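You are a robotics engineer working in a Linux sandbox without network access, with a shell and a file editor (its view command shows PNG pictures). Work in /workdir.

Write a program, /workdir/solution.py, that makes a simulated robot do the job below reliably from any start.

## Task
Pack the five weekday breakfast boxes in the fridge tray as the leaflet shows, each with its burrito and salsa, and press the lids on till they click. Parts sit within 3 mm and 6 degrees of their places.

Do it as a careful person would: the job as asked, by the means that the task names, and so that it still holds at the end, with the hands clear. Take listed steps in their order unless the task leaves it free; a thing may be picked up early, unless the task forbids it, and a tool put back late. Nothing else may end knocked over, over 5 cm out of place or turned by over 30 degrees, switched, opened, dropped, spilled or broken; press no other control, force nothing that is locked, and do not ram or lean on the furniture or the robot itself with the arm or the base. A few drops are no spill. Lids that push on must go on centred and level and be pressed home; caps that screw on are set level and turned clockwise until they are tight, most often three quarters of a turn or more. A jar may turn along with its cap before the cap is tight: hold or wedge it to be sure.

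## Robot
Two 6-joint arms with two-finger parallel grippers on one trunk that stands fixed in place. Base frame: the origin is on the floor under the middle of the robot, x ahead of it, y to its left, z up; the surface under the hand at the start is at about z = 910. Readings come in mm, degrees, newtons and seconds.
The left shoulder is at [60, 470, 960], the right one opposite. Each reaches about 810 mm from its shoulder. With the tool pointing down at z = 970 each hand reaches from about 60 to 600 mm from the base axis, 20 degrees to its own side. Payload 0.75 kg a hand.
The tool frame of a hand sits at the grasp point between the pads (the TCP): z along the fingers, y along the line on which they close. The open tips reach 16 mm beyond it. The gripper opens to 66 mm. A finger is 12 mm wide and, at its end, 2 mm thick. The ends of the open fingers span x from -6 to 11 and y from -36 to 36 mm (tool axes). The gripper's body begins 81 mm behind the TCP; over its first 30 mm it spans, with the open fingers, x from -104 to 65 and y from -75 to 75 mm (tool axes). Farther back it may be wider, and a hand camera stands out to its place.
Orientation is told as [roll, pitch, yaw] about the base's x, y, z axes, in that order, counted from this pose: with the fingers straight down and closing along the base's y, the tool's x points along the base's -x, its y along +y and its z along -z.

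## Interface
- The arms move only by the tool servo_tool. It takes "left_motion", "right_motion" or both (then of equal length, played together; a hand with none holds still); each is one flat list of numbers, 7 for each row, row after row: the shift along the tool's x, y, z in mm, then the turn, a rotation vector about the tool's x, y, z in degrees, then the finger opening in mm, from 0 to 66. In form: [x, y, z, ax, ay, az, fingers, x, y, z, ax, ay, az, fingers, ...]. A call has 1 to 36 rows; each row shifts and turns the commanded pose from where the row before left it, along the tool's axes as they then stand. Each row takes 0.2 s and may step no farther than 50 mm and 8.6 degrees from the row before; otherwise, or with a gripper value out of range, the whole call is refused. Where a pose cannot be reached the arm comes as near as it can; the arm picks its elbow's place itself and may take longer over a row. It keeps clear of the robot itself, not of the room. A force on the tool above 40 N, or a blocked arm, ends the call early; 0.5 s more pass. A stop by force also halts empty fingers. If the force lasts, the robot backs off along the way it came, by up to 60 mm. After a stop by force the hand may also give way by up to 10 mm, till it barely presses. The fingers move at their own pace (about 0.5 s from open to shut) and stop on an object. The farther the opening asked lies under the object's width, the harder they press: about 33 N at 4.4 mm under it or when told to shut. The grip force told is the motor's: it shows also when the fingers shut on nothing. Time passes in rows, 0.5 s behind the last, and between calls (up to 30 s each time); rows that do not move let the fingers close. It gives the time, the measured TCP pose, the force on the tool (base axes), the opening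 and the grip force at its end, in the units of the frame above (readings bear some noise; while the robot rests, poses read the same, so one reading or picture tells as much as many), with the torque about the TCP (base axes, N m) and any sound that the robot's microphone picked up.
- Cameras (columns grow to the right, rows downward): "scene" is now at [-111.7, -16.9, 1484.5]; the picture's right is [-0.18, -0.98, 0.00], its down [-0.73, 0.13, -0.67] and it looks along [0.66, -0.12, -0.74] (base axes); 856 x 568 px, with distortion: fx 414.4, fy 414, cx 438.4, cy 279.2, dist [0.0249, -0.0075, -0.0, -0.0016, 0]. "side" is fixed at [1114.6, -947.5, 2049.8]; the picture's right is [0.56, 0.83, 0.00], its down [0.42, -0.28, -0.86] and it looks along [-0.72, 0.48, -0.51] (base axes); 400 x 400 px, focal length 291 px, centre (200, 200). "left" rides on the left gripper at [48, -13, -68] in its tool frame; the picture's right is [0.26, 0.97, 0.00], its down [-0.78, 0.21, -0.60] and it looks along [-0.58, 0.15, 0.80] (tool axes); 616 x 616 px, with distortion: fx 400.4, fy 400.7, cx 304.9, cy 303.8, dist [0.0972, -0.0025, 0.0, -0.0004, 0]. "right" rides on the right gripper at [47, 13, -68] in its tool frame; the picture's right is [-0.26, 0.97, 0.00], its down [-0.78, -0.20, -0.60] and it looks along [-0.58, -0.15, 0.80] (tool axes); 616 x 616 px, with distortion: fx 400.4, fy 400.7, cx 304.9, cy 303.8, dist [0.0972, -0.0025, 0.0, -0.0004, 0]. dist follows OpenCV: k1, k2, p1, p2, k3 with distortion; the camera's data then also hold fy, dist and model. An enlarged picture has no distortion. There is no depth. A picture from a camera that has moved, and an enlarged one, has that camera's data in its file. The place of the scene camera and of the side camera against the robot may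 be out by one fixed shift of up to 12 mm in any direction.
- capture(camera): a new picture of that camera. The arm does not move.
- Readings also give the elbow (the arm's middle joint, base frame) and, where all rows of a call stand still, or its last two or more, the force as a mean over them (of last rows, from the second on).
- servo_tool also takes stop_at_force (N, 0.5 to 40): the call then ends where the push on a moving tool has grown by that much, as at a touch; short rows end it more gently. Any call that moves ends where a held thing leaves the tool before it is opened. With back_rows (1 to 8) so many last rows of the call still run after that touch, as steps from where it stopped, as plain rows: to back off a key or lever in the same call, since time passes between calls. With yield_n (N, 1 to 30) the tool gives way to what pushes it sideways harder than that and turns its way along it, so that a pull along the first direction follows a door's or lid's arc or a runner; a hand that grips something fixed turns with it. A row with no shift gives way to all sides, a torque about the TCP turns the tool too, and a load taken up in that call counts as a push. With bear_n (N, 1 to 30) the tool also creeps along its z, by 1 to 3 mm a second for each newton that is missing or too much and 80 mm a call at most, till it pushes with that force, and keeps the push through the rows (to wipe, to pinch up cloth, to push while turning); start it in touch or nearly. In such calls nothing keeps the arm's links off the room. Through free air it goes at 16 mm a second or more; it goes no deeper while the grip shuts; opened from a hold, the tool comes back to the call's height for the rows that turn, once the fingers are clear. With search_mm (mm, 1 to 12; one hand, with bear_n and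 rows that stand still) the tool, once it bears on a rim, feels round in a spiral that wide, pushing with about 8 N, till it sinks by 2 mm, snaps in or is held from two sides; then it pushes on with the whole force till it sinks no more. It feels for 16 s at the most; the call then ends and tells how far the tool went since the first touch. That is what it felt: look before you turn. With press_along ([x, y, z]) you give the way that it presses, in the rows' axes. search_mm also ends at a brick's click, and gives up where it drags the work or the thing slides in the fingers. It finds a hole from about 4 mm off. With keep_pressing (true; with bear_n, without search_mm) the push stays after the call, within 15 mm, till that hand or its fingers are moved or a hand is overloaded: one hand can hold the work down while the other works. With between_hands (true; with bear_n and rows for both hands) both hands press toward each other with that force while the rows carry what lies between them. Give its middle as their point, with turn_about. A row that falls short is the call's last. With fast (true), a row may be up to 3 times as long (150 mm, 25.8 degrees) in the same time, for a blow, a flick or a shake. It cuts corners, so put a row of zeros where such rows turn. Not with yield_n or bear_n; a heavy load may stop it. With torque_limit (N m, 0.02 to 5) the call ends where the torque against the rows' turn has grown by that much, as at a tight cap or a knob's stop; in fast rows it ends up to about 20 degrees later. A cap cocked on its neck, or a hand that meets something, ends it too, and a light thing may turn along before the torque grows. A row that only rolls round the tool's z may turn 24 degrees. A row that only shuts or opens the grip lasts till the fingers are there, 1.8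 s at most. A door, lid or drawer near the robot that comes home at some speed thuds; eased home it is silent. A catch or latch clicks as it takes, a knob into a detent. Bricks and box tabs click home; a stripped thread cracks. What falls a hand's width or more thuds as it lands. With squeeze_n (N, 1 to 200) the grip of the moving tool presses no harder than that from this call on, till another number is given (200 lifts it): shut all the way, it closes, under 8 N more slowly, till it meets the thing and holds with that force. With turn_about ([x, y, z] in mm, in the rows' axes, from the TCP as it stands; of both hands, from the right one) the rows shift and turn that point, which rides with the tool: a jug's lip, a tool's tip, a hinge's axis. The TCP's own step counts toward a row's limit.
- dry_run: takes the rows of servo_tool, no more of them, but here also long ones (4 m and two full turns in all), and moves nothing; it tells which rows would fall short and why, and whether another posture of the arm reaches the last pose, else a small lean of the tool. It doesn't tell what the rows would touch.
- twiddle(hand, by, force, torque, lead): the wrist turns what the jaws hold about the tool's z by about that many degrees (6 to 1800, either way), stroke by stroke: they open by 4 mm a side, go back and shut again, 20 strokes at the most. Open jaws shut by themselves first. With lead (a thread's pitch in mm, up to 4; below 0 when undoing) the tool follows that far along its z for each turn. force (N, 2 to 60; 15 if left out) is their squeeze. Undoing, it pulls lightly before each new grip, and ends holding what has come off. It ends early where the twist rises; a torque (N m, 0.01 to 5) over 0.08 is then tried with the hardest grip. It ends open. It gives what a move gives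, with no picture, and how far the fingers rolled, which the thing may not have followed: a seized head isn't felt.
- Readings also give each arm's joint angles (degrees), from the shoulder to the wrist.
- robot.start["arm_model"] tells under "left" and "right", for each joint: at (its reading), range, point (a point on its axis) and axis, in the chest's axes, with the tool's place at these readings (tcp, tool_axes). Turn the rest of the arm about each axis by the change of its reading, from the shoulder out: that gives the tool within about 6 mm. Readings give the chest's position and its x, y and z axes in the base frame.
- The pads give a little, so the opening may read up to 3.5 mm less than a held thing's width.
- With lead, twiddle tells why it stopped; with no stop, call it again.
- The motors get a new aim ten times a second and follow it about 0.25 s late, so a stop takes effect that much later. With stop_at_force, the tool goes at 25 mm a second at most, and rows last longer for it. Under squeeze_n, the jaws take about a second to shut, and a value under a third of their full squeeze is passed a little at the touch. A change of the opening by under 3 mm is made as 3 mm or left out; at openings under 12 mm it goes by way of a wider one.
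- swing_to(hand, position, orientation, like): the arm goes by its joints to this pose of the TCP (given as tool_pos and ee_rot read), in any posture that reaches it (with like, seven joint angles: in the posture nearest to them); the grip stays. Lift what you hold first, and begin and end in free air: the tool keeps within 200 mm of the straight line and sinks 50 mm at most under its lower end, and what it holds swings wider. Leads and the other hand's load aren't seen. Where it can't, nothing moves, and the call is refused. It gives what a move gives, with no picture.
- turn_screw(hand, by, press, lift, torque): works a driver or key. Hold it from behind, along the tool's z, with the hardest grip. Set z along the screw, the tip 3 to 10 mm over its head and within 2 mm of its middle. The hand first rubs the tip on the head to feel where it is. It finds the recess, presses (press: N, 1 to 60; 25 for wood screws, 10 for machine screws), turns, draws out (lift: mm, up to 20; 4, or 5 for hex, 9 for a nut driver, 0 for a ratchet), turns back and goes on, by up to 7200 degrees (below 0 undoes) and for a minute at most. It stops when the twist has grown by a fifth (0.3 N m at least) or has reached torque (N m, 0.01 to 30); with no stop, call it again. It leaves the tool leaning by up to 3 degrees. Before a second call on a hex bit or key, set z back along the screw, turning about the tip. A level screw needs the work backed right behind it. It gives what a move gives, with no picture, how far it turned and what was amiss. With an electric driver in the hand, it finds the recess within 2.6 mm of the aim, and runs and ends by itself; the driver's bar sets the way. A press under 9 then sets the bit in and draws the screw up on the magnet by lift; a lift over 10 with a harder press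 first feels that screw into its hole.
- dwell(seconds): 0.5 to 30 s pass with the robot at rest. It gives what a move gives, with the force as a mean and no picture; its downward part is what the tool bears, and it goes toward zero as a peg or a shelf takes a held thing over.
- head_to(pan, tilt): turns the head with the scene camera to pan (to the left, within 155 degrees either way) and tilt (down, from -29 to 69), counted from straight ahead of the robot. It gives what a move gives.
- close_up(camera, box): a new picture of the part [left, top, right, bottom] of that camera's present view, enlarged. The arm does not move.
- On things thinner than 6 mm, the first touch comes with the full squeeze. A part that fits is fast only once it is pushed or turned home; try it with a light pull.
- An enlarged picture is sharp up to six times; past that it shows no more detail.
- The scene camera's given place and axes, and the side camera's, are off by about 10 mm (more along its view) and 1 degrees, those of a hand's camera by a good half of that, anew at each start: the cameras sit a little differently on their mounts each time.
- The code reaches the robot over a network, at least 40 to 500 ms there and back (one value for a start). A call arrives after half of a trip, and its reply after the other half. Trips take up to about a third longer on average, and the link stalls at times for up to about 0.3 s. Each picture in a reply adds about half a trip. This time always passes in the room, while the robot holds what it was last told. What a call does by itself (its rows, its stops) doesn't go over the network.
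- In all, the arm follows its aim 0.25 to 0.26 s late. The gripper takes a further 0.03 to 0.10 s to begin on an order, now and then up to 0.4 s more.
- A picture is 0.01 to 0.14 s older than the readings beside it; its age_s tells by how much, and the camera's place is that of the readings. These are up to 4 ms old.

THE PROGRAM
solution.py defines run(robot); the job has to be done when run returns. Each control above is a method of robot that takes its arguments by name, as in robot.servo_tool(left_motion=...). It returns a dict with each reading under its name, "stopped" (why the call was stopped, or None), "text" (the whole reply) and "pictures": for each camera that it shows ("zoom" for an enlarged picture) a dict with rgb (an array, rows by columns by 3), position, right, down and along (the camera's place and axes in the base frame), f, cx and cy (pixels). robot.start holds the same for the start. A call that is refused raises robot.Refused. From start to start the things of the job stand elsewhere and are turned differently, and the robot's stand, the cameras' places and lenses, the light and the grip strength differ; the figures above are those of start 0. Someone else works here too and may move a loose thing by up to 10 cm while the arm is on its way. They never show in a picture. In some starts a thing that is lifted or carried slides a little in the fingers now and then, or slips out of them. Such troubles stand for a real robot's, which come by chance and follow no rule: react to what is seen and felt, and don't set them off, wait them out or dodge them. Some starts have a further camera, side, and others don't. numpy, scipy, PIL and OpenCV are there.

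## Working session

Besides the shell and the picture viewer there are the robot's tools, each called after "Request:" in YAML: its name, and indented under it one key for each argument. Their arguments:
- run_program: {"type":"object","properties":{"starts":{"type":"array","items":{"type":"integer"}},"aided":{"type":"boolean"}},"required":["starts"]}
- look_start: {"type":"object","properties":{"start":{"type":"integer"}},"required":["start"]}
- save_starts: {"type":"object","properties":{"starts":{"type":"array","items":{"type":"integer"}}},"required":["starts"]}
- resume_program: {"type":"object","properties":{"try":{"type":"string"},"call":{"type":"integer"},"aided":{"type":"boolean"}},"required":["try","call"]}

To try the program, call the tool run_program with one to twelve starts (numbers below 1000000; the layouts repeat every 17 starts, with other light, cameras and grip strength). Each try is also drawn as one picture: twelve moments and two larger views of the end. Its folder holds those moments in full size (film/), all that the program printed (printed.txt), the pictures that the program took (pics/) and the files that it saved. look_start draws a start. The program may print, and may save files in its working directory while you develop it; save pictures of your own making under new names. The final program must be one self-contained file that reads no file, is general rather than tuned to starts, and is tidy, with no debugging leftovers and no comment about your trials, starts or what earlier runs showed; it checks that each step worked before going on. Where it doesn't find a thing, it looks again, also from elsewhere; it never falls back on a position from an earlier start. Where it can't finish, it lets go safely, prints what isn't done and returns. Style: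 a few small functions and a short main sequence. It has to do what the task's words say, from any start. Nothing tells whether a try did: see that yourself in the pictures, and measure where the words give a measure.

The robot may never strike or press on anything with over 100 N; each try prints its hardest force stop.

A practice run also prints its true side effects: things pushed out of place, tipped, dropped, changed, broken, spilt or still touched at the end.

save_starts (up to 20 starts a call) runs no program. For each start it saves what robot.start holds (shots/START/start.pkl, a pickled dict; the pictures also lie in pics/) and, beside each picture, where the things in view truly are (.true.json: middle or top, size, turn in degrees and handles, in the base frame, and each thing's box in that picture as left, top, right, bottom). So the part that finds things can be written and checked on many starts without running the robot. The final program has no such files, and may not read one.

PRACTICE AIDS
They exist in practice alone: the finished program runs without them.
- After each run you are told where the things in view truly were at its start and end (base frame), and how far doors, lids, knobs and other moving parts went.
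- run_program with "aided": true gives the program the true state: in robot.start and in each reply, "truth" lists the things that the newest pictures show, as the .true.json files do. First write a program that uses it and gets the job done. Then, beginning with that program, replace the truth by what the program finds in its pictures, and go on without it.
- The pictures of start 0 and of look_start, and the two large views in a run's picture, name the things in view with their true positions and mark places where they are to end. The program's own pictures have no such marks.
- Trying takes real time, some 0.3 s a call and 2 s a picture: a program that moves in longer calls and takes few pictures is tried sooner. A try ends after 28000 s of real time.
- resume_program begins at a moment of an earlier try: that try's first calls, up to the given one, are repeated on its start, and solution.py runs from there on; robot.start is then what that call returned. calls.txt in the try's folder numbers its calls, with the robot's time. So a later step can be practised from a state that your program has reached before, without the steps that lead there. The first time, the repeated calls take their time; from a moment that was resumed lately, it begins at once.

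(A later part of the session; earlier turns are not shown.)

```bash
cd /workdir; cat p/a_kin.py p/b_model.py p/c_view.py
```

```text
"""Packs five breakfast boxes into the fridge tray: boxes, burritos, salsas, then the lids.

The hand cameras find every part and, in the same filter, calibrate the arms. A planner picks
grasps and hand-over places within reach, and every move is checked in a picture afterwards.
Lengths are in mm and angles in degrees. A part's frame lies in the middle of its underside,
with x along its length (in a box: toward the burrito's compartment) and z up.
"""
from contextlib import suppress
from functools import cache
from itertools import product

import cv2
import numpy as np
from scipy.spatial.transform import Rotation

# The leaflet, Monday to Friday.
DAYS = ['MON', 'TUE', 'WED', 'THU', 'FRI']
LEAFLET = {'box': ['red', 'orange', 'yellow', 'green', 'blue'],
           'burrito': ['red', 'green', 'red', 'green', 'red'],
           'cup': ['red', 'red', 'green', 'green', 'red'],
           'lid': ['clear'] * 5}

TABLE = 910.0
SIDE = {'left': 1, 'right': -1}
inv = np.linalg.inv
norm = np.linalg.norm


class Trouble(Exception):
    """A step did not go as planned."""


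# ---------------------------------------------------------------- poses and kinematics

def turn(axis, angle):
    """Rotation matrices about axis 0, 1 or 2, for one angle or an array of them."""
    c, s = np.cos(np.radians(angle)), np.sin(np.radians(angle))
    R = np.zeros(np.shape(angle) + (3, 3))
    i, j = (axis + 1) % 3, (axis + 2) % 3
    R[..., axis, axis], R[..., i, i], R[..., j, j], R[..., j, i], R[..., i, j] = 1, c, c, s, -s
    return R


def pose(position, R=np.eye(3)):
    T = np.zeros(np.broadcast_shapes(np.shape(position)[:-1], R.shape[:-2]) + (4, 4))
    T[..., :3, :3], T[..., :3, 3], T[..., 3, 3] = R, position, 1
    return T


def twist(v):
    return pose(v[:3], cv2.Rodrigues(np.radians(v[3:]))[0])


def untwist(T):
    return np.r_[T[:3, 3], Rotation.from_matrix(T[:3, :3]).as_rotvec(degrees=True)]


def apply(T, points):
    return points @ np.swapaxes(T[..., :3, :3], -1, -2) + T[..., None, :3, 3]


def raised(T, height):
    return pose([0, 0, height]) @ T


def heading(T):
    return np.degrees(np.arctan2(T[1, 0], T[0, 0]))


def wrap(angle, period=360):
    return (angle + period / 2) % period - period / 2


DOWN = np.diag([-1.0, 1.0, -1.0])
FLANGE = turn(1, -90) @ DOWN
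UPPER_ARM, FOREARM, HAND = np.array([60.0, 0, 300]), 300.0, 199.7


def shoulder(hand):
    return np.array([60.0, 470 * SIDE[hand], 960])


def chain(hand, q):
    """The tool's pose at joint angles q, with the joints' axes and points on them."""
    s = SIDE[hand]
    links = [(2, -s, 0, np.zeros(3)), (1, 1, 0, UPPER_ARM), (1, 1, -90, [FOREARM, 0, 0]),
             (0, -s, 0, np.zeros(3)), (1, 1, 0, np.zeros(3)), (0, -s, 0, [HAND, 0, 0])]
    R, p, axes, points = np.eye(3), shoulder(hand), [], []
    for angle, (axis, sense, zero, link) in zip(q, links):
        axes.append(sense * R[:, axis])
        points.append(p)
        R = R @ turn(axis, sense * angle + zero)
        p = p + R @ link
    return pose(p, R @ FLANGE), np.array(axes), np.array(points)


def forward(hand, q):
    return chain(hand, q)[0]


def wrist(hand, T):
    return T[..., :3, 3] - HAND * T[..., :3, 2] - shoulder(hand)


def inverse(hand, T):
    """Joint angles (elbow up) for one pose or many; out of reach, the arm is stretched."""
    s, w, upper = SIDE[hand], wrist(hand, T), norm(UPPER_ARM)
    d = np.minimum(norm(w, axis=-1), upper + FOREARM - 0.01)
    azimuth = np.degrees(np.arctan2(w[..., 1], w[..., 0]))
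    rise = np.degrees(np.arctan2(w[..., 2], np.hypot(w[..., 0], w[..., 1])))
    a = np.degrees(np.arccos((upper ** 2 + d ** 2 - FOREARM ** 2) / (2 * upper * d)))
    b = np.degrees(np.arccos((FOREARM ** 2 + d ** 2 - upper ** 2) / (2 * FOREARM * d)))
    lift = np.degrees(np.arctan2(UPPER_ARM[2], UPPER_ARM[0])) - rise - a
    M = np.swapaxes(turn(2, azimuth) @ turn(1, b - rise), -1, -2) @ T[..., :3, :3] @ FLANGE.T
    angles = np.degrees([-s * np.arctan2(M[..., 1, 0], -M[..., 2, 0]), np.arccos(M[..., 0, 0].clip(-1, 1)),
                         -s * np.arctan2(M[..., 0, 1], M[..., 0, 2])])
    return np.stack([-s * azimuth, lift, b - rise + 90 - lift, *angles], -1)


def attitude(yaw, tilt, roll=0):
    """A tool pointing down, its camera toward yaw, and its tip tilted that way too."""
    return turn(2, yaw) @ turn(0, roll) @ turn(1, -np.asarray(tilt)) @ np.diag([1.0, -1, -1])


def joints(reply, hand):
    """The joint readings, averaged with those that the tool's reading implies."""
    q = np.delete(reply[hand + '_joint angles'], 2)
    R = Rotation.from_euler('xyz', reply[hand + '_ee_rot'], degrees=True).as_matrix() @ DOWN
    return q + wrap(inverse(hand, pose(reply[hand + '_tool_pos'], R)) - q).clip(-0.1, 0.1) / 2


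# ---------------------------------------------------------------- the parts and their edges

# Weights of red, green and blue that make a part stand out from its surroundings.
HUES = {'red': (1, -.5, -.5), 'orange': (1, -.1, -.9), 'yellow': (.55, .45, -1), 'green': (-.7, 1.4, -.7),
        'blue': (-.8, -.2, 1), 'clear': (-4, 0, 4), 'bright': (1, 1, 1), 'dark': (-.3, -.3, -.3)}
# Half length, half width and height.
SIZE = {'tray': (103.5, 215, 15), 'box': (83, 29, 32), 'burrito': (51, 20.6, 42.3), 'cup': (21.3, 21.3, 40),
        'lid': (86.5, 32.5, 28)}
# Outlines: a core's half length and width, and how far the wall stands out from it at each height.
OUTLINE = {'box': ((77, 23), [(3.1, 0), (5.95, 31)]),
           'cup': ((0, 0), [(21.2, 35), (21.3, 39.8)]),
           'lid': ((77, 23), [(8.5, 0), (9.55, 9), (5.45, 26.9)])}
PITCH, LABELS, DIVIDER, BAND = 86.0, (-99.5, -78.4), -31.0, 16.7


def line(start, end, inward, hue, count):
    """Edge samples: rows of point, direction, the side where the hue is stronger, and the hue."""
    start, end = np.array(start, float), np.array(end, float)
    points = start + (np.arange(count)[:, None] + .5) / count * (end - start)
    return np.hstack([points, np.tile([*(end - start), *inward, *HUES[hue]], (count, 1))])


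def finger_edges(opening):
    edges = []
    for s in (1, -1):
        a, b, c, d, e = [(x, s * (opening / 2 + y), z) for x, y, z in [
            (7.4, -.17, 16.2), (-2.3, -.17, 16.2), (7.4, 2.3, 16.2), (13.8, 15.5, -15), (-22.5, 5.5, -40)]]
        edges += [line(a, b, (0, s, 0), 'dark', 6), line(c, d, (-1, 0, 0), 'dark', 16),
                  line(b, e, (0, s, 0), 'dark', 20)]
    return np.vstack(edges)


def tray_edges(eye):
    edges = [line((101.9, -212, 15), (101.9, 212, 15), (-1, 0, 0), 'dark', 40)]
    edges += [line((-100, s * 214.8, 15), (100, s * 214.8, 15), (0, -s, 0), 'dark', 20)
              for s in (1, -1) if s * eye[1] < 214]
    for day, hue in enumerate(LEAFLET['box']):
        y = (2 - day) * PITCH
        edges.append(line((93.6, y - 28, 15), (93.6, y + 28, 15), (1, 0, 0), 'bright', 8))
        for s, x in zip((1, -1), LABELS):
            edges += [line((x, y - 27, 15.5), (x, y + 27, 15.5), (s, 0, 0), hue, 12),
                      line((-97, y + s * 29.07, 15.5), (-81, y + s * 29.07, 15.5), (0, -s, 0), hue, 6),
                      line((-71, y + s * 31, 15), (89, y + s * 31, 15), (0, s, 0), 'bright', 16)]
    return np.vstack(edges)


def outline_edges(kind, hue, eye):
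    """The silhouette of a box, cup or lid, as seen from the point eye of its own frame."""
    (length, width), profile = OUTLINE[kind]
    if length:
        sides = [(x, s * width, 0, s) for s in (1, -1) for x in np.linspace(-length, length, 32)]
        ends = [(s * length, y, s, 0) for s in (1, -1) for y in np.linspace(-width, width, 16)]
        core, out = np.hsplit(np.array(sides + ends), 2)
    else:
        out = turn(2, np.arange(0, 360, 7.5))[:, :2, 0]
        core = 0 * out
    offset, height = np.array(profile).T
    spread = (((core - eye[:2]) * out).sum(1)[:, None] + offset) / np.maximum(eye[2] - height, 1)
    ring, zero = spread.argmax(1), 0 * out[:, 0]
    return np.c_[core + offset[ring, None] * out, height[ring], out[:, 1], -out[:, 0], zero, -out, zero,
                 np.tile(HUES[hue], (len(out), 1))]


def burrito_edges(hue, eye):
    """The outline of the tape round a burrito, whose section is a well-rounded square."""
    a = np.radians(np.arange(-178, 180, 4))
    radius = (abs(np.sin(a)) ** 2.73 + abs(np.cos(a)) ** 2.73) ** (-1 / 2.73)
    y, z = 20.6 * radius * np.sin(a), 21.2 + 21.1 * radius * np.cos(a)
    spread = (y - eye[1]) / np.maximum(eye[2] - z, 1)
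    first, last = spread.argmin(), spread.argmax()
    sides = [line((-15, y[i], z[i]), (15, y[i], z[i]), (0, -y[i], 21 - z[i]), hue, 14) for i in (first, last)]
    return np.vstack(sides + [[s * BAND, y[i], z[i], 0, y[i + 1] - y[i - 1], z[i + 1] - z[i - 1], -s, 0, 0, *HUES[hue]]
                              for s in (1, -1) for i in range(first + 4, last - 3, 2)])


def part_edges(kind, hue, eye):
    if kind == 'tray':
        return tray_edges(eye)
    if kind == 'burrito':
        return burrito_edges(hue, eye)
    divider = [line((DIVIDER + s * 1.55, -22, 27.7), (DIVIDER + s * 1.55, 22, 27.7), (-s, 0, 0), 'bright', 10)
               for s in (1, -1) if kind == 'box' and s * (eye[0] - DIVIDER) < 10]
    return np.vstack([outline_edges(kind, hue, eye)] + divider)


# ---------------------------------------------------------------- measuring in a picture

def sample(image, uv, method=cv2.INTER_LINEAR):
    uv = uv.astype(np.float32)
    return cv2.remap(image, uv[..., 0], uv[..., 1], method)


class View:
    """A picture from a hand camera, with the arm's readings beside it."""

    def __init__(self, lens, reply, hand):
        self.lens, self.hand, self.q, self.opening = lens, hand, joints(reply, hand), reply[hand + '_opening']
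        self.rgb = cv2.GaussianBlur(lens['rgb'].astype(np.float32), (0, 0), 0.7)
        self.free = np.pad(np.ones(np.subtract(self.rgb.shape[:2], 12), np.uint8), 6)
        self.slopes = {}

    def project(self, points):
        """Pixels of points in the camera's frame; those beside or behind it land far outside."""
        lens, (k1, k2, p1, p2, k3) = self.lens, self.lens['dist']
        depth = np.maximum(points[..., 2], norm(points[..., :2], axis=-1) / 3 + 1e-6)
        x, y = points[..., 0] / depth, points[..., 1] / depth
        r = np.minimum(x * x + y * y, 1.5)
        radial = 1 + r * (k1 + r * (k2 + r * k3))
        return np.stack([lens['f'] * (x * radial + 2 * p1 * x * y + p2 * (r + 2 * x * x)) + lens['cx'],
                         lens['fy'] * (y * radial + 2 * p2 * x * y + p1 * (r + 2 * y * y)) + lens['cy']], -1)

    def hide(self, mask, points, margin):
        """Clears the convex hull of points in the camera's frame from a mask."""
        hull = cv2.convexHull(self.project(points).round().astype(np.int32))
        cv2.fillConvexPoly(mask, hull, 0)
        cv2.polylines(mask, [hull], True, 0, 2 * margin + 1)

    def hide_fingers(self, tool):
        blade = [(7.4, -.2, 16.2), (-2.3, -.2, 16.2), (7.4, 2.3, 16.2), (18, 24, -35), (-22.5, 5.5, -40),
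                 (-36, 7, -70), (-20, 30, -60)]
        root = [(x, y, z) for x, z in ((15, -27), (18, -60), (-20, -60)) for y in (8, 50)]
        for corners, s in product((blade, root), (1, -1)):
            self.hide(self.free, apply(tool, np.add(corners, [0, self.opening / 2, 0]) * [1, s, 1]), 7)
        self.slopes = {}

    def slope(self, blur):
        """The colour gradients along columns and rows, relative to the brightness."""
        if blur not in self.slopes:
            weight = cv2.GaussianBlur(self.free.astype(np.float32), (0, 0), blur)[..., None] + 1e-6
            smooth = cv2.GaussianBlur(self.rgb * self.free[..., None], (0, 0), blur) / weight
            scale = blur / 8 * self.free[..., None] / (smooth.mean(2, keepdims=True) + 15)
            self.slopes[blur] = [cv2.Sobel(smooth, -1, *order) * scale for order in ((1, 0), (0, 1))]
        return self.slopes[blur]

    def trace(self, edges, T):
        """Where edge samples lie in the picture, their outward normals, and how a twist moves them."""
        points = edges[:, :3]
        steps = [edges[:, 3:6] / norm(edges[:, 3:6], axis=1)[:, None], edges[:, 6:9]]
        steps += [0 * points + e for e in np.eye(3)] + [np.radians(np.cross(e, points)) for e in np.eye(3)]
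        uv = self.project(apply(T, points))
        moves = (self.project(apply(T, points + 0.01 * np.array(steps))) - uv) / 0.01
        normal = moves[0][:, ::-1] * [1, -1] / (norm(moves[0], axis=1)[:, None] + 1e-9)
        normal *= -np.sign((normal * moves[1]).sum(1))[:, None]
        return uv, normal, moves[2:].transpose(1, 2, 0)

    def shows(self, uv):
        column, row = uv.round().clip(0, len(self.free) - 1).astype(int).T
        return self.free[row, column] > 0

    def contrast(self, uv, normal, hues, reach):
        """How much each hue falls off outward, at each pixel within reach along the normals."""
        across = uv[:, None] + np.arange(-reach - 1, reach + 2)[:, None] * normal[:, None]
        along = normal[:, None, ::-1] * [1, -1]
        strip = sum(sample(self.rgb, across + k * along) for k in (-5, -3, -1, 1, 3, 5)) / 6
        level = (strip * hues[:, None]).sum(2)
        return (level[:, :-2] - level[:, 2:]) / (strip.mean((1, 2))[:, None] + 15)

    def nearest_edges(self, uv, normal, hues, reach):
        """The shift along each normal to the likeliest edge; NaN where there is none."""
        c = self.contrast(uv, normal, hues, reach)
        left, middle, right = c[:, :-2], c[:, 1:-1], c[:, 2:]
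        shifts = np.arange(1 - reach, reach)
        merit = middle * ((middle >= left) & (middle > right) & (middle > .05)) * np.exp(-(shifts / reach) ** 2)
        at = np.arange(len(c)), merit.argmax(1)
        fine = (left[at] - right[at]) / np.minimum(left[at] - 2 * middle[at] + right[at], -1e-6) / 2
        shift = shifts[at[1]] + fine.clip(-.5, .5)
        return np.where((merit[at] > 0) & self.shows(uv + shift[:, None] * normal), shift, np.nan)


def search_edges(view, edges, T, spread):
    """The twist, drawn from the covariance spread, that lays the edges best on the picture."""
    uv, normal, motion = view.trace(edges, T)
    near = np.flatnonzero((abs(uv - 308) < 340).all(1))
    near = near[::len(near) // 100 + 1]
    best, root = np.zeros(6), np.linalg.cholesky(spread)
    if len(near) == 0:
        return best
    uv, normal, motion, hues = uv[near], normal[near], motion[near], edges[near, 9:]
    pixels = np.median(norm(motion @ root, axis=(1, 2)))
    for blur, scale in ((5, 1.4), (3, .45), (2, .15)):
        if pixels * scale < blur / 2:
            continue
        draws = best + scale * np.random.default_rng(0).normal(size=(3000, 6)) @ root.T
        draws[0] = best
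        at = uv + np.einsum('nij,dj->dni', motion, draws, optimize=True)
        fall = -sum(np.einsum('dnc,nc->dn', sample(slope, at, cv2.INTER_NEAREST), hues * normal[:, [i]])
                    for i, slope in enumerate(view.slope(blur)))
        score = fall.clip(0, .12).mean(1) - 3e-4 * (np.linalg.solve(root, draws.T) ** 2).sum(0)
        best = draws[score.argmax()]
    return best


class Fit:
    """A pose fitted to a picture: T in the camera's frame, and how well the picture supports it."""

    def __init__(self, view, model, T, spread, grain):
        """model(T) gives the edges seen at a pose, which are soft by grain mm; spread is the covariance about T."""
        prior, stiffness = T, np.pad(inv(spread), (0, 1)) + np.diag([0] * 6 + [4])
        self.T, self.seen, self.match = T @ twist(search_edges(view, model(T), T, spread)), 0, 0
        for reach in (8, 5, 4):
            edges = model(self.T)
            uv, normal, motion = view.trace(edges, self.T)
            keep = view.shows(uv)
            self.seen = keep.sum()
            if self.seen < 10:
                self.match = 0
                return
            pixels = np.maximum(grain * view.lens['f'] / apply(self.T, edges[keep, :3])[:, 2:], 1)
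            shift = view.nearest_edges(uv[keep], normal[keep] * pixels, edges[keep, 9:], reach)
            found, shift = np.isfinite(shift), np.nan_to_num(shift)
            # The last column lets all edges swell or shrink a little, as blur makes them do.
            A = np.c_[np.einsum('ni,nij->nj', normal[keep] / pixels, motion[keep]), np.ones(self.seen)]
            offset, step = np.r_[untwist(inv(prior) @ self.T), 0], np.zeros(7)
            for scale in (reach / 2, reach / 4, reach / 4, reach / 5):
                weight = 2 * found / (1 + ((shift - A @ step) / scale) ** 2) ** 2
                step = np.linalg.solve(A.T * weight @ A + stiffness, A.T * weight @ shift - stiffness @ offset)
            self.T = self.T @ twist(step[:6])
        residual = shift - A @ step
        self.edges, self.good = edges[keep], found & (abs(residual) < 1.5)
        self.match, self.share = self.good.mean(), self.seen / len(edges)
        ends = self.good[abs(self.edges[:, 6]) == 1]
        if len(ends) >= 8 and ends.mean() < .3:     # long sides alone also fit a part that has slid along them
            self.match = min(self.match, .35)
        H = A.T * weight @ A
        self.information = H[:6, :6] - np.outer(H[:6, 6], H[6, :6]) / (H[6, 6] + 4)
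        self.pull = A[:, :6].T * weight @ residual
```

```bash
cd /workdir; cat p/d_world.py p/e_find.py
```

```text
# ---------------------------------------------------------------- what is known of arms and parts

MOUNT = {hand: pose([47.5, -12.6 * s, -67.9], Rotation.from_matrix(
    [[.2558 * s, -.776, -.5766], [.9667, .2053 * s, .1527 * s], [0, -.5965, .8026]]).as_matrix())
    for hand, s in SIDE.items()}
# An arm's errors, as standard deviations: of its joint readings, of its shoulder's place, of its
# camera's mount, and a passing error of its tool.
ARM_DOUBT = np.array([[1, .4, .5, 3, 2, 2], [4, 3, 1.5, .25, .25, .01], [4, 4, 4, .4, .4, .4],
                      [.5, .5, .5, .12, .12, .12]])
MODEL_DOUBT = np.array([.2, .2, .5, .25, .25, .1])
GRAIN = {'burrito': .7}       # the edge of its tape is soft


def resting(shift, yaw):
    """The doubt about a part that stands on something."""
    return np.array([shift, shift, .3, .2, .2, yaw])


class Part:
    def __init__(self, kind, hue, index):
        self.kind, self.hue, self.index = kind, hue, index
        self.base = None      # its pose when last set: in the room, or in the tool of the hand that holds it
        self.hand = None
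        self.last = None      # where it was when it went astray
        self.day = None       # the day whose place it fills
        self.clicked = False
        self.tries = 0        # how often it was set in its place, dragged or sought in vain
        self.failed = []      # the grasps that came to nothing since it was last carried

    def __str__(self):
        return f'{self.hue} {self.kind}'


class World:
    """A Kalman filter over the errors of both arms and the poses of all parts."""

    def __init__(self):
        names = [('tray', 'grey')] + [(kind, hue) for kind, hues in LEAFLET.items() for hue in hues]
        self.parts = [Part(kind, hue, 48 + 6 * i + np.arange(6)) for i, (kind, hue) in enumerate(names)]
        self.tray = self.parts[0]
        self.arm = dict(zip(SIDE, np.arange(48).reshape(2, 4, 6)))
        self.x = np.zeros(48 + 6 * len(names))
        self.P = np.diag(np.r_[ARM_DOUBT.flat, ARM_DOUBT.flat, np.ones(6 * len(names))] ** 2)
        self.last_q = {hand: np.zeros(6) for hand in SIDE}
        self.leaflet = (-260, 260)
        self.clicks = 0

    def known(self):
        return [part for part in self.parts if part.base is not None]

    def standing(self):
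        return [part for part in self.known() if part.hand is None]

    def filled(self, kind, day):
        return next((part for part in self.parts if (part.kind, part.day) == (kind, day)), None)

    def put(self, part, T, doubt, hand=None):
        part.base, part.hand = T, hand
        self.x[part.index] = self.P[part.index] = self.P[:, part.index] = 0
        self.loosen(part, doubt)

    def lose(self, part, near):
        part.last = pose([*near[:2, 3], TABLE])
        part.base = part.hand = part.day = None

    def loosen(self, part, doubt):
        """Allows for a move of the part: doubt is per axis, or a root of the covariance."""
        root = np.diag(doubt) if np.ndim(doubt) == 1 else doubt
        self.P[np.ix_(part.index, part.index)] += root @ root.T

    def pose(self, part):
        if part is None or part.base is None:
            raise Trouble('a part has gone astray')
        return part.base @ twist(self.x[part.index])

    def errors(self, hand):
        offsets, foot, _, passing = self.x[self.arm[hand]]
        return offsets, pose(shoulder(hand)) @ twist(foot) @ pose(-shoulder(hand)), twist(passing)

    def tool(self, hand, q):
        """Where the tool truly is when the joints read q."""
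        offsets, foot, passing = self.errors(hand)
        return foot @ forward(hand, q + offsets) @ passing

    def aim(self, hand, T):
        """What the joints read when the tool truly is at T."""
        offsets, foot, passing = self.errors(hand)
        return wrap(inverse(hand, inv(foot) @ T @ inv(passing)) - offsets)

    def wrist(self, hand, T):
        return wrist(hand, inv(self.errors(hand)[1]) @ T)

    def mount(self, hand):
        return MOUNT[hand] @ twist(self.x[self.arm[hand][2]])

    def camera(self, view):
        return self.tool(view.hand, view.q) @ self.mount(view.hand)

    def relative(self, view, part):
        """The pose of a part (None: the tool) in the camera's frame."""
        if part is None:
            return inv(self.mount(view.hand))
        return inv(self.mount(view.hand) if part.hand else self.camera(view)) @ self.pose(part)

    def jacobian(self, view, part):
        back, J = inv(self.relative(view, part)), np.zeros((6, len(self.x)))
        for i in np.r_[self.arm[view.hand].flat, part.index if part else []].astype(int):
            self.x[i] += 1e-3
            D = back @ self.relative(view, part) * 1e3
            self.x[i] -= 1e-3
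            J[:, i] = *D[:3, 3], *np.degrees([D[2, 1], D[0, 2], D[1, 0]])
        return J

    def arrive(self, view):
        """Lets the tool's passing error fade with the way that the arm has come."""
        passing = self.arm[view.hand][3]
        keep = np.exp(-norm(view.q - self.last_q[view.hand]) / 40)
        self.x[passing] *= keep
        self.P[passing] *= keep
        self.P[:, passing] *= keep
        self.P[passing, passing] += (1 - keep ** 2) * ARM_DOUBT[3] ** 2
        self.last_q[view.hand] = view.q

    def unhidden(self, view, part, edges, T):
        """Leaves out the edges that other parts hide."""
        points, keep = apply(T, edges[:, :3]), np.ones(len(edges), bool)
        if part.kind == 'box' and part.hand is None and self.pose(part)[2, 3] > TABLE + 3:
            keep = edges[:, 2] > 0
        for other in self.known():
            if other in (part, self.tray) or other.hand not in (None, view.hand):
                continue
            back = inv(self.relative(view, other))
            eye, ends = back[:3, 3], apply(back, points)
            high = np.add(SIZE[other.kind], [1, 1, 0])
            bounds = (np.array([high * [-1, -1, 0], high])[:, None] - eye) / (ends - eye + 1e-9)
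            enter, leave = bounds.min(0).max(1), bounds.max(0).min(1)
            keep &= (enter > leave) | (enter > 1) | (leave < 0)
        return edges[keep]

    def spread(self, view, part):
        """The covariance of the part's pose as this camera sees it."""
        J = self.jacobian(view, part)
        return J @ self.P @ J.T

    def fit(self, view, part):
        def model(T):
            if part is None:
                return finger_edges(view.opening)
            edges = part_edges(part.kind, part.hue, inv(T)[:3, 3])
            if part.kind == 'lid' and part.hand:      # it gives in the grip
                edges[:, 1] *= min(view.opening / 57.2, 1)
            return self.unhidden(view, part, edges, T)
        spread = self.spread(view, part) + np.diag(MODEL_DOUBT ** 2)
        return Fit(view, model, self.relative(view, part), spread, GRAIN.get(part and part.kind, 0))

    def absorb(self, view, part, fit):
        soften = inv(np.eye(6) + fit.information * MODEL_DOUBT ** 2)
        information, start = soften @ fit.information, self.x.copy()
        for _ in range(2):
            J = self.jacobian(view, part)
            surprise = untwist(inv(self.relative(view, part)) @ fit.T) + J @ (self.x - start)
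            gain = self.P @ J.T @ inv(np.eye(6) + information @ J @ self.P @ J.T)
            self.x = start + gain @ (information @ surprise + soften @ fit.pull)
        self.P = self.P - gain @ information @ J @ self.P
        self.P = (self.P + self.P.T) / 2


# ---------------------------------------------------------------- finding parts

HUE_RANGE = {'red': (-12, 13), 'orange': (14, 34), 'yellow': (37, 62), 'green': (105, 150), 'blue': (211, 232)}
# The coloured patch of each kind: half length, half width and the height at which to look for it.
PATCH = {'tray': (10.6, 29, 15), 'box': (83, 29, 18), 'burrito': (BAND, 21, 33), 'cup': (18, 18, 38),
         'lid': (86, 32, 14)}
LEANING = {'box': (4, 4), 'burrito': (1, 6), 'cup': (1, 1), 'lid': (3, 3)}     # roll and pitch on other things
CELL = 2.0
COUNTER = (255, 870)


def corners(kind):
    length, width, height = SIZE[kind]
    return np.array([(x, y, z) for x in (length, -length) for y in (width, -width) for z in (0, height)])


def colour_map(view, hue):
    angle, saturation, value = cv2.split(cv2.cvtColor(view.rgb, cv2.COLOR_RGB2HSV))
    if hue == 'clear':
        blueness = 8 * (view.rgb[..., 2] - view.rgb[..., 0]) / (view.rgb.mean(2) + 15)
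        return np.where(saturation < .35, blueness, np.median(blueness[saturation < .35]))
    low, high = HUE_RANGE[hue]
    return ((saturation - .33) / .12).clip(0, 1) * ((angle - low) % 360 < high - low) * (value > 20)


def patches(world, view, kind, hue, mask):
    """Where a patch of this kind and hue stands out in a plan view of the picture, best first."""
    length, width, height = PATCH[kind]
    camera, n = world.camera(view), 321
    axis = camera[:3, 2]
    centre = camera[:3, 3] + axis * (camera[2, 3] - TABLE - height) / max(-axis[2], .7)
    steps = (np.arange(n) - n // 2) * CELL
    grid = np.stack(np.broadcast_arrays(centre[0] + steps, centre[1] + steps[:, None], TABLE + height), -1)
    uv = view.project(apply(inv(camera), grid))
    seen = sample(mask, uv, cv2.INTER_NEAREST).astype(np.float32)
    plan = np.dstack([sample(colour_map(view, hue), uv) * seen, seen])
    if hue != 'clear' and plan[..., 0].sum() * CELL ** 2 < length * width:
        return []
    best, yaws = np.zeros((n, n), np.float32), np.zeros((n, n))
    for yaw in [0] if kind == 'cup' else range(0, 180, 5):
        M = cv2.getRotationMatrix2D((n // 2, n // 2), yaw, 1)
        turned = cv2.warpAffine(plan, M, (n, n))
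        sizes = [tuple(2 * round((half + rim) / CELL) + 1 for half in (length, width)) for rim in (-1, 3, 11)]
        inner, gap, outer = [cv2.boxFilter(turned, -1, size, normalize=False) for size in sizes]
        ring, share = outer - gap, inner[..., 1] / np.prod(sizes[0])
        score = (inner[..., 0] / (inner[..., 1] + 10) - ring[..., 0] / (ring[..., 1] + 10)) * share ** .5
        score = cv2.warpAffine(score * (share > .5), M, (n, n), flags=cv2.WARP_INVERSE_MAP | cv2.INTER_LINEAR)
        yaws[score > best], best = yaw, np.maximum(score, best)
    found, best = [], best * (grid[..., 0] > COUNTER[0])
    while best.max() > .3 and len(found) < 6:
        at = np.unravel_index(best.argmax(), best.shape)
        found.append(pose([*grid[at][:2], TABLE], turn(2, yaws[at])))
        local = abs(apply(inv(found[-1]), grid))
        best[(local[..., 0] < length + 15) & (local[..., 1] < width + 15)] = 0
    return found


def tray_guesses(world, view, mask):
    """Tray poses from pairs of day labels."""
    labels = [(day, T[:3, 3]) for day, hue in enumerate(LEAFLET['box'])
              for T in patches(world, view, 'tray', hue, mask)[:2]]
    for first, a in labels:
        for second, b in labels:
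            if second > first and abs(norm(a - b) / (second - first) / PITCH - 1) < .1:
                R = turn(2, np.degrees(np.arctan2(*(a - b)[1::-1])) - 90)
                middle = [np.mean(LABELS), (2 - (first + second) / 2) * PITCH, 0]
                yield pose((a + b) / 2 - R @ middle, R), resting(4, 4)


def foil(view, fit):
    """How much both ends of a supposed burrito look like crinkled foil."""
    x, y = np.meshgrid(np.arange(25, 44, 1.5), np.arange(-13, 14, 1.5))
    scores = []
    for s in (1, -1):
        uv = view.project(apply(fit.T, np.stack([s * x, y, 21 + np.sqrt(21 ** 2 - y * y)], -1)))
        if view.shows(uv.reshape(-1, 2)).mean() > .9:
            rgb = sample(view.rgb, uv)
            grey = rgb.min(2) > .6 * rgb.max(2)
            scores.append((abs(np.diff(np.log(rgb.mean(2) + 15), axis=1)) * grey[:, 1:]).mean())
    return min(scores, default=0)


def saturation(view, fit):
    """How strongly coloured the inside of a supposed lid is."""
    uv = view.project(apply(fit.T, hull_points('lid') * [.8, .6, 0] + [0, 0, 14]))
    rgb = sample(view.rgb, uv[None, view.shows(uv)])[0] + 5
    return np.median(1 - rgb.min(1) / rgb.max(1))


def merit(view, part, fit):
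    """How well a fit shows this part; zero if it does not."""
    if fit.match < .72 or fit.share < (.25 if part.kind == 'tray' else .55):
        return 0
    if part.kind == 'burrito':
        return fit.match + 5 * foil(view, fit)
    if part.kind == 'lid' and saturation(view, fit) > .3:
        return 0
    if part.kind in ('box', 'lid'):
        divider = fit.edges[:, 9:].min(1) > 0
        sides = [fit.good[(fit.edges[:, axis] == s) & ~divider] for axis in (6, 7) for s in (1, -1)]
        shown = [side.mean() for side in sides if len(side) >= 6]
        if len(shown) < 3 or min(shown) < .4 or (part.kind == 'box' and fit.good[divider].sum() < 7):
            return 0
    return fit.good.sum()


def adopt(world, view, part, guesses):
    """Takes the best of some guessed poses as the part's, if the picture bears it out and no like part is there."""
    best = (0,)
    for T, doubt in guesses:
        world.put(part, T, doubt)
        fit = world.fit(view, part)
        best = max(best, (merit(view, part, fit), T, doubt, fit), key=lambda entry: entry[0])
    part.base = None
    if best[0]:
        world.put(part, best[1], best[2] + resting(100, 30))
        world.absorb(view, part, best[3])
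        if any(other is not part and other.kind == part.kind and norm((world.pose(other) - world.pose(part))[:2, 3]) < 25
               for other in world.standing()):
            part.base = None


def part_guesses(world, view, kind, T):
    """Poses for a patch at T, with their doubts: on the counter, or, if it has fallen there, on other things."""
    eye = world.camera(view)[:3, 3]
    for height, yaw in product((0, 7, 15, 26, 37, 48), {'box': (0, 180), 'burrito': (0, 90)}.get(kind, (0,))):
        shift = (eye - T[:3, 3]) * [1, 1, 0] * height / (eye[2] - TABLE - PATCH[kind][2]) + [0, 0, height]
        guess = pose(shift) @ T @ pose([0, 0, 0], turn(2, yaw))
        tops = [world.pose(other)[2, 3] + SIZE[other.kind][2] - TABLE for other in beneath(world, kind, guess, -2.5)]
        if height == 0:
            yield guess, resting(4, 4)
        elif height < max(tops, default=0) + 5:
            yield guess, np.array([4, 4, 4, *LEANING[kind], 4])


def unexplained(world, view, kind, hue):
    """A mask of the picture without the known things that look like this part."""
    mask = view.free.copy()
    for other in world.known():
        if other.hand not in (None, view.hand):
            continue
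        T = world.relative(view, other)
        if other.hue == hue or other.hand or kind in ('tray', 'lid'):
            view.hide(mask, apply(T, corners(other.kind)), 0)
        elif other is world.tray:
            y = (2 - LEAFLET['box'].index(hue)) * PITCH
            view.hide(mask, apply(T, np.array(list(product(LABELS, (y - 29, y + 29), [15])))), 2)
    return mask


def discover(world, view):
    """Looks in a picture for the parts whose place is unknown."""
    if world.tray.base is None:
        adopt(world, view, world.tray, tray_guesses(world, view, unexplained(world, view, 'tray', None)))
    for kind, hue in dict.fromkeys((part.kind, part.hue) for part in world.parts[1:] if part.base is None):
        if kind == 'lid' and world.tray.base is None:         # its empty pockets look like lids
            continue
        for T in patches(world, view, kind, hue, unexplained(world, view, kind, hue)):
            missing = [p for p in world.parts if (p.kind, p.hue) == (kind, hue) and p.base is None]
            if missing:
                adopt(world, view, missing[0], list(part_guesses(world, view, kind, T)))


def track(world, view, part, leeway=None):
    """Updates a part from a picture, allowing for a move by leeway; gives the fit, None if too little shows."""
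    uv = view.project(apply(world.relative(view, part), corners(part.kind)))
    if (uv.max(0) < 0).any() or (uv.min(0) > 616).any():
        return None
    fit = world.fit(view, part)
    if fit.seen < 20:
        return None
    if fit.match < .8 and leeway is not None:
        before = world.P.copy()
        world.loosen(part, leeway)
        moved = world.fit(view, part)
        if moved.match > max(.78, fit.match + .15) and moved.share > (.15 if part.hand else .4):
            fit = moved
        else:
            world.P = before
    if fit.match > (.75 if part.hand else .6):
        world.absorb(view, part, fit)
    elif fit.match < .4 and fit.share > .6 and leeway is not None and not part.hand:
        world.lose(part, world.pose(part))
    return fit


def observe(world, view):
    """Updates the world from one picture, and gives the fits of the standing parts that it shows."""
    world.arrive(view)
    if np.trace(world.spread(view, None)[:3, :3]) > .3:
        fit = world.fit(view, None)
        if fit.match > .85:
            world.absorb(view, None, fit)
    view.hide_fingers(world.relative(view, None))
    fits = {part: track(world, view, part, resting(6, 4) if part.day is None and part is not world.tray else None)
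            for part in world.standing() if part.day is None or part.kind == 'box'}
    discover(world, view)
    return {part: fit for part, fit in fits.items() if fit and fit.match > .6}
```

```bash
cd /workdir; cat p/f_plan.py
```

```text
# ---------------------------------------------------------------- planning grasps

TIP = np.array([2.5, 0, 16.2])            # the middle between the fingertips, in the tool's frame
REACH = 602.5                             # from the shoulder to the wrist, just short of a straight arm
LOWEST, HIGHEST = np.array([-170, -98, 10, -168, 14, -172]), np.array([170, 64, 165, 168, 121, 172])
OPEN = 66.0
UNWIND = 7                                # the cost of a carry on which the wrist must roll the long way round
TILTS = (-28, -15, 0, 10, 20, 28, 35, 41, 46, 51, 55)
WIDTH = {'box': 57, 'burrito': 41, 'cup': 42.5, 'lid': 57.5}   # between the fingers
DROP = {'burrito': 4.5}                   # let go this high: the fingers don't fit between it and its box
SEAT = {'box': (0, 0, 0), 'burrito': (25.5, 0, 2.5), 'cup': (-56.5, 0, 2.5), 'lid': (0, 0, 26.5)}   # in a box
SYMMETRY = {'box': [0], 'burrito': [0, 180], 'cup': range(0, 360, 10), 'lid': [0, 180]}
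BODY = np.array([(x, y, z) for x in (-35, 35) for y in range(-75, 76, 25) for z in (-81, -110)]
                + [(x, y, z) for x, z in ((65, -62), (65, -85), (45, -55), (-65, -100), (-83, -97), (-101, -94),
                                          (-110, -117)) for y in (-24, 0, 24)]
                + [(x, y, z) for x in (-38, 38) for y in (-35, 35) for z in (-150, -200, -240)], float)


@cache
def hand_points(opening):
    """Points on the hand, and the clearance that each should keep."""
    fingers = [(x, s * (opening / 2 + y), TIP[2] - d) for d in (0, 3, 6, 9, 12, 16, 20, 25, 32, 42, 56, 75)
               for x in (-2.3 - .36 * d, 7.4 + .2 * d) for y in (.1 * d, 2.3 + .43 * min(d, 50)) for s in (1, -1)]
    points = np.vstack([fingers, BODY])
    return points, np.minimum(.05 * (TIP[2] - points[:, 2]), 5)


def distance(kind, points):
    """How far points in a part's frame lie outside the part."""
    length, width, height = SIZE[kind]
    x, y, z = np.moveaxis(points, -1, 0)
    side = np.hypot(x, y) - width if kind == 'cup' else np.maximum(abs(x) - length, abs(y) - width)
    if kind != 'box':
        return np.maximum(side + 3.5 * (kind == 'lid') * (z > 10), z - height)
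    wall = np.maximum(abs(side + 1 + .09 * (height - z).clip(0)) - 1, z - height)
    divider = np.maximum(np.maximum(abs(x - DIVIDER) - 1.5, z - 28), side)
    return np.minimum(np.minimum(wall, divider), np.maximum(side, z - 3))


def leaflet_span(world):
    """Between which y of the tray's frame the leaflet can stand, given the parts beside it."""
    right, left = -260, 260
    for part in world.standing():
        points = apply(inv(world.pose(world.tray)) @ world.pose(part), hull_points(part.kind))
        for y in points[points[:, 0] > 115, 1]:
            right, left = (right, min(left, y - 8)) if y > 0 else (max(right, y + 8), left)
    return right, left


def room_distance(world, points):
    """How far points keep from the counter, the wall, the upper arms and the leaflet that leans behind the tray."""
    tray = pose([545, 0, TABLE]) if world.tray.base is None else world.pose(world.tray)
    x, y, z = np.moveaxis(apply(inv(tray), points), -1, 0)
    leaflet = np.maximum(np.maximum((108 + .3 * z - x) * .95, z - 320),
                         np.maximum(y - world.leaflet[1], world.leaflet[0] - y))
    upper_arms = norm(abs(points[..., :2]) - shoulder('left')[:2], axis=-1) - 95
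    return np.min([leaflet, z, COUNTER[1] - points[..., 0], upper_arms], 0)


def clearance(world, points, skip=()):
    """The distance of each point from the nearest thing in the room."""
    least = room_distance(world, points)
    for part in world.standing():
        T = world.pose(part)
        near = (points[..., 2] < T[2, 3] + 70) & (abs(points[..., :2] - T[:2, 3]).max(-1) < max(SIZE[part.kind]) + 50)
        if part not in skip and near.any():
            least[near] = np.minimum(least[near], distance(part.kind, apply(inv(T), points[near])))
    return least


def hull_points(kind):
    """Points round the underside of a part."""
    length, width, _ = SIZE[kind]
    return np.array([(x, y, 0) for x in np.linspace(-length, length, 9) for y in (-width, 0, width)])


class Grasp:
    """A way to hold a part: T is the tool's pose in the part's frame."""

    def __init__(self, hand, x, y, lowest, yaw, tilt, width, cost, spin=0, way=None):
        R = attitude(yaw, tilt) @ turn(2, spin)
        tip = np.array([x, y, lowest + abs(R[2]) @ [4.85, width / 2, 0]])
        self.T = pose(tip - R @ TIP, R)
        droop = 3 * (0 < width < 10) * np.sign(tip @ R[:, 1])      # a box sags from a wall that is pinched
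        self.sag = twist(np.r_[tip, droop * np.cross(R[:, 1], [0, 0, 1])]) @ pose(-tip)
        self.hand, self.width, self.way = hand, width, way
        self.opening = min(width + (18 if width < 10 else 14), OPEN)
        self.cost = cost + (8 - tilt / 10 if tilt < 0 else (abs(tilt - 30) / 20) ** 2)


@cache
def grasps(kind):
    pinches = [(x, y * np.sign(yaw), z, yaw, 3, z / 4 + (y < 0)) for x in (-81, DIVIDER, 81) for yaw in (90, -90)
               for y, z in ((0, 20), (10, 20), (0, 23), (0, 26), (-8, 26)) if x != DIVIDER or z == 20]
    pinches += [(x, y, 22, yaw, 3, 7) for x in (-56, 56) for y in (-28, 28) for yaw in (0, 180)]
    spots = {'box': [(x, 0, 18, yaw, WIDTH[kind], (x / 60) ** 2) for x in range(-60, 61, 15) for yaw in (0, 180)] + pinches,
             'burrito': [(x, 0, 25, 0, WIDTH[kind], cost) for x, cost in ((3, 0), (-7, 1.5), (-16, 5))],
             'cup': [(0, 0, 31.5, 0, WIDTH[kind], 0)],
             'lid': [(x, 0, 13, skew, WIDTH[kind], (x / 40) ** 2 + abs(skew))
                     for x in (-60, -45, -30, 45, 60) for skew in (0, -4, 4)]}[kind]
    options = [Grasp(hand, x, y, z, yaw, tilt, width, cost)
               for hand in SIDE for x, y, z, yaw, width, cost in spots for tilt in TILTS]
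    return [grasp for grasp in options if distance(kind, apply(grasp.T, hand_points(grasp.opening)[0])).min() > .9]


@cache
def wedges():
    """Ways to take a burrito out of a box: the fingers wedge in beside it and push it to the middle."""
    options = [Grasp(hand, 3, y, 25.5, 0, tilt, WIDTH['burrito'], abs(y) / 5)
               for hand, y, tilt in product(SIDE, np.arange(-4.5, 5, 1.5), TILTS)]
    for grasp in options:
        grasp.opening = 44
    return options


@cache
def presses():
    """Ways to set the shut fingertips on the middle of a lid, the more upright the better."""
    return [Grasp(hand, 0, 0, SIZE['lid'][2], yaw, tilt, 0, tilt / 20)
            for hand in SIDE for yaw in range(0, 180, 10) for tilt in TILTS if tilt >= 0]


@cache
def rakes():
    """Ways to draw a lid nearer: hooked behind its far edge, or, farther off, pushed at its end by one finger."""
    options = []
    for hand, s in product(SIDE, (1, -1)):
        for tilt, over, skew in product((45, 50, 55, 59, 62), (9, 16), range(-40, 41, 10)):
            depth = (over - 2.5) * np.tan(np.radians(79 - tilt))
            options.append(Grasp(hand, 58 * s, 28.4 + over, 28 - depth, skew - 90, -tilt, 0,
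                                 abs(skew) / 20 - min(depth, 7), way=(0, -90, 0)))
        options += [Grasp(hand, 62 * s, -8, 14, skew - 90, -tilt, OPEN - 3, 8 + abs(skew) / 10, 28 * s, (-50 * s, -42, 0))
                    for tilt in (55, 60, 64) for skew in (-10, 0, 10)]
    return [rake for rake in options if distance('lid', apply(rake.T, hand_points(rake.width + 3)[0])).min() > -1.5]


@cache
def tugs():
    """Ways to draw a box nearer by a wall, with the hand laid lower than a carry allows."""
    walls = [(x, 0, yaw) for x in (-81, 81) for yaw in (90, -90)]
    walls += [(x, y, 90 - np.sign(x) * 90) for x in (-58, 58) for y in (-28, 28)]
    options = [Grasp(hand, x, y, z, yaw + skew, -tilt, 3, z / 4 + abs(skew) / 5, way=turn(2, yaw) @ [75, 0, 2])
               for x, y, yaw in walls for hand, z, tilt, skew in product(SIDE, (23, 26), (45, 52, 58, 63), (0, -12, 12))]
    return [tug for tug in options if distance('box', apply(tug.T, hand_points(tug.opening)[0])).min() > .9]


def strain(world, hand, tools):
    """What it costs an arm to bring its tool to these poses; infinite if it can't."""
    q = world.aim(hand, tools)
    w = world.wrist(hand, tools)
    spare = REACH - norm(w, axis=-1)
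    play = np.minimum(q - LOWEST, HIGHEST - q).min(-1)
    able = (spare > 0) & (play > 0) & (norm(w[..., :2], axis=-1) > 190)
    cost = 16 * np.exp(-abs(spare) / 7) + 3 * np.exp(-abs(spare) / 20) + 2 * np.exp(-abs(play) / 3)
    return np.where(able, cost, np.inf)


class Spot:
    """A place for a part, with the cost of each grasp there. picking: the fingers open wide there."""

    def __init__(self, world, part, T, options, picking):
        self.world, self.part, self.T, self.options, self.picking = world, part, T, options, picking
        self.variants = T @ pose([0, 0, 0], turn(2, np.array(SYMMETRY[part.kind])))
        self.tools = self.variants[:, None] @ np.array([grasp.T if picking else inv(grasp.sag) @ grasp.T for grasp in options])
        self.costs, self.wound = np.zeros((2, *self.tools.shape[:2]))
        self.checked = False
        for hand in SIDE:
            own = np.array([grasp.hand == hand for grasp in options])
            lifted = world.aim(hand, raised(self.tools[:, own], 100))
            liftable = ((LOWEST - 2 < lifted) & (lifted < HIGHEST + 2)).all(-1)
            self.costs[:, own] = np.where(liftable, strain(world, hand, self.tools[:, own]), np.inf)
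            self.wound[:, own] = np.sign(lifted[..., 5])

    def check(self):
        """Adds the cost of coming near other things."""
        openings = np.array([grasp.opening if self.picking else grasp.width + 3 for grasp in self.options])
        for opening in set(openings):
            which = np.isfinite(self.costs) & (openings == opening)
            points, margin = hand_points(opening)
            points = apply(raised(self.tools[which], 0 if self.picking else DROP.get(self.part.kind, 0)), points)
            slack = (clearance(self.world, points, [self.part]) - margin).min(1)
            self.costs[which] += np.where(slack > -1, 2 * np.exp(-slack.clip(-1) / 2), np.inf)
        self.checked = True
        return self

    def prices(self):
        """The cost of each variant and grasp, first with the wrist wound one way, then the other."""
        return np.hstack([self.costs + UNWIND * (self.wound != way) for way in (1, -1)])

    def tool(self, index):
        return self.tools[self.prices()[:, index].argmin(), index % len(self.options)]


def beneath(world, kind, T, room):
    """The standing things that, seen from above, come nearer than room to a part at T."""
    points = apply(T, hull_points(kind))
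    return [other for other in world.standing()
            if distance(other.kind, apply(inv(world.pose(other)), points) * [1, 1, 0]).min() < room]


def is_free(world, part, T):
    points = apply(T, hull_points(part.kind) + [0, 0, 11])
    allowed = {part, world.tray} if T[2, 3] > TABLE + 1 else {part}
    inside = points[:, 0].min() > COUNTER[0] + 8 and abs(points[:, 1]).max() < 530
    return inside and room_distance(world, points).min() > 10 and allowed.issuperset(beneath(world, part.kind, T, 10))


def stages(world, part):
    """Free places where a part can be set down for a new grasp: on the counter, a box also on the tray."""
    step = {'box': 30, 'burrito': 30, 'cup': 360, 'lid': 15}[part.kind]
    yaws = range(0, 360 if part.kind == 'box' else 180, step)
    side = np.sign(world.pose(part)[1, 3]) if part.hand is None else SIDE[part.hand]
    places = [(x, y) for x in (310, 350, 385) for y in range(-120, 121, 40)]
    places += [(x, side * y) for x in (360, 440, 520, 600) for y in (280, 360, 440)]
    poses = [pose([x, y, TABLE], turn(2, yaw)) for x, y in places for yaw in yaws]
    if part.kind == 'box':
        poses += [world.pose(world.tray) @ pose([x, y, 15], turn(2, s * yaw))
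                  for yaw, rows in ((90, (-40, -10)), (60, (-10,)), (120, (-10,))) for s in (1, -1)
                  for x in rows for y in np.arange(-3, 4) * PITCH / 2 if yaw == 90 or y % PITCH == 0]
    return [T for T in poses if is_free(world, part, T)]


def plan(world, part, goal, legs=4):
    """The cheapest way to the goal in up to so many carries: the index of its first grasp and two spots, or None."""
    boxed = any(other.kind == 'box' and world.pose(part)[2, 3] < world.pose(other)[2, 3] + 12
                for other in beneath(world, part.kind, world.pose(part), -2.5))
    options = wedges() if part.kind == 'burrito' and boxed else grasps(part.kind)
    fees = np.array([grasp.cost + (10, 13, 20, np.inf)[part.failed.count(grasp)] for grasp in options] * 2)
    start = Spot(world, part, world.pose(part), options, True).check()
    end = Spot(world, part, goal, options, False).check()
    held, final = start.prices().min(0) + fees, end.prices().min(0)
    if np.isinf(held.min() + final.min()):
        return None
    direct = held + final
    spots = [Spot(world, part, T, options, True) for T in stages(world, part)] if direct.min() >= 22 else []
    while True:
        table = np.array([spot.prices().min(0) for spot in spots] + [final + np.inf])
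        cost, indices, stops, reached, trail = direct.min(), [direct.argmin()], [], held, []
        for _ in range(legs - 1):
            onward = (reached + table).min(1)[:, None] + table + fees
            trail.append((onward.argmin(0), (reached + table).argmin(1)))
            reached = onward.min(0)
            if (reached + final).min() < cost:
                cost, indices, stops = (reached + final).min(), [(reached + final).argmin()], []
                for left_from, came_by in reversed(trail):
                    stops.insert(0, spots[left_from[indices[0]]])
                    indices.insert(0, came_by[left_from[indices[0]]])
        if all(spot.checked for spot in stops):
            return (indices[0], start, (stops + [end])[0]) if cost < np.inf else None
        for spot in stops:
            if not spot.checked:
                spot.check()


def seats(world, kind, day):
    """Where a part belongs on this day, going by the tray's pocket and by the box that stands in it."""
    pocket = world.pose(world.tray) @ pose([8.3, (2 - day) * PITCH, 6])
    box = pocket if kind == 'box' else world.pose(world.filled('box', day))
    return [T @ pose(SEAT[kind]) for T in (box if kind == 'lid' else pocket, box)]


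def goal_pose(world, kind, day):
    return between(*seats(world, kind, day), .5)
```

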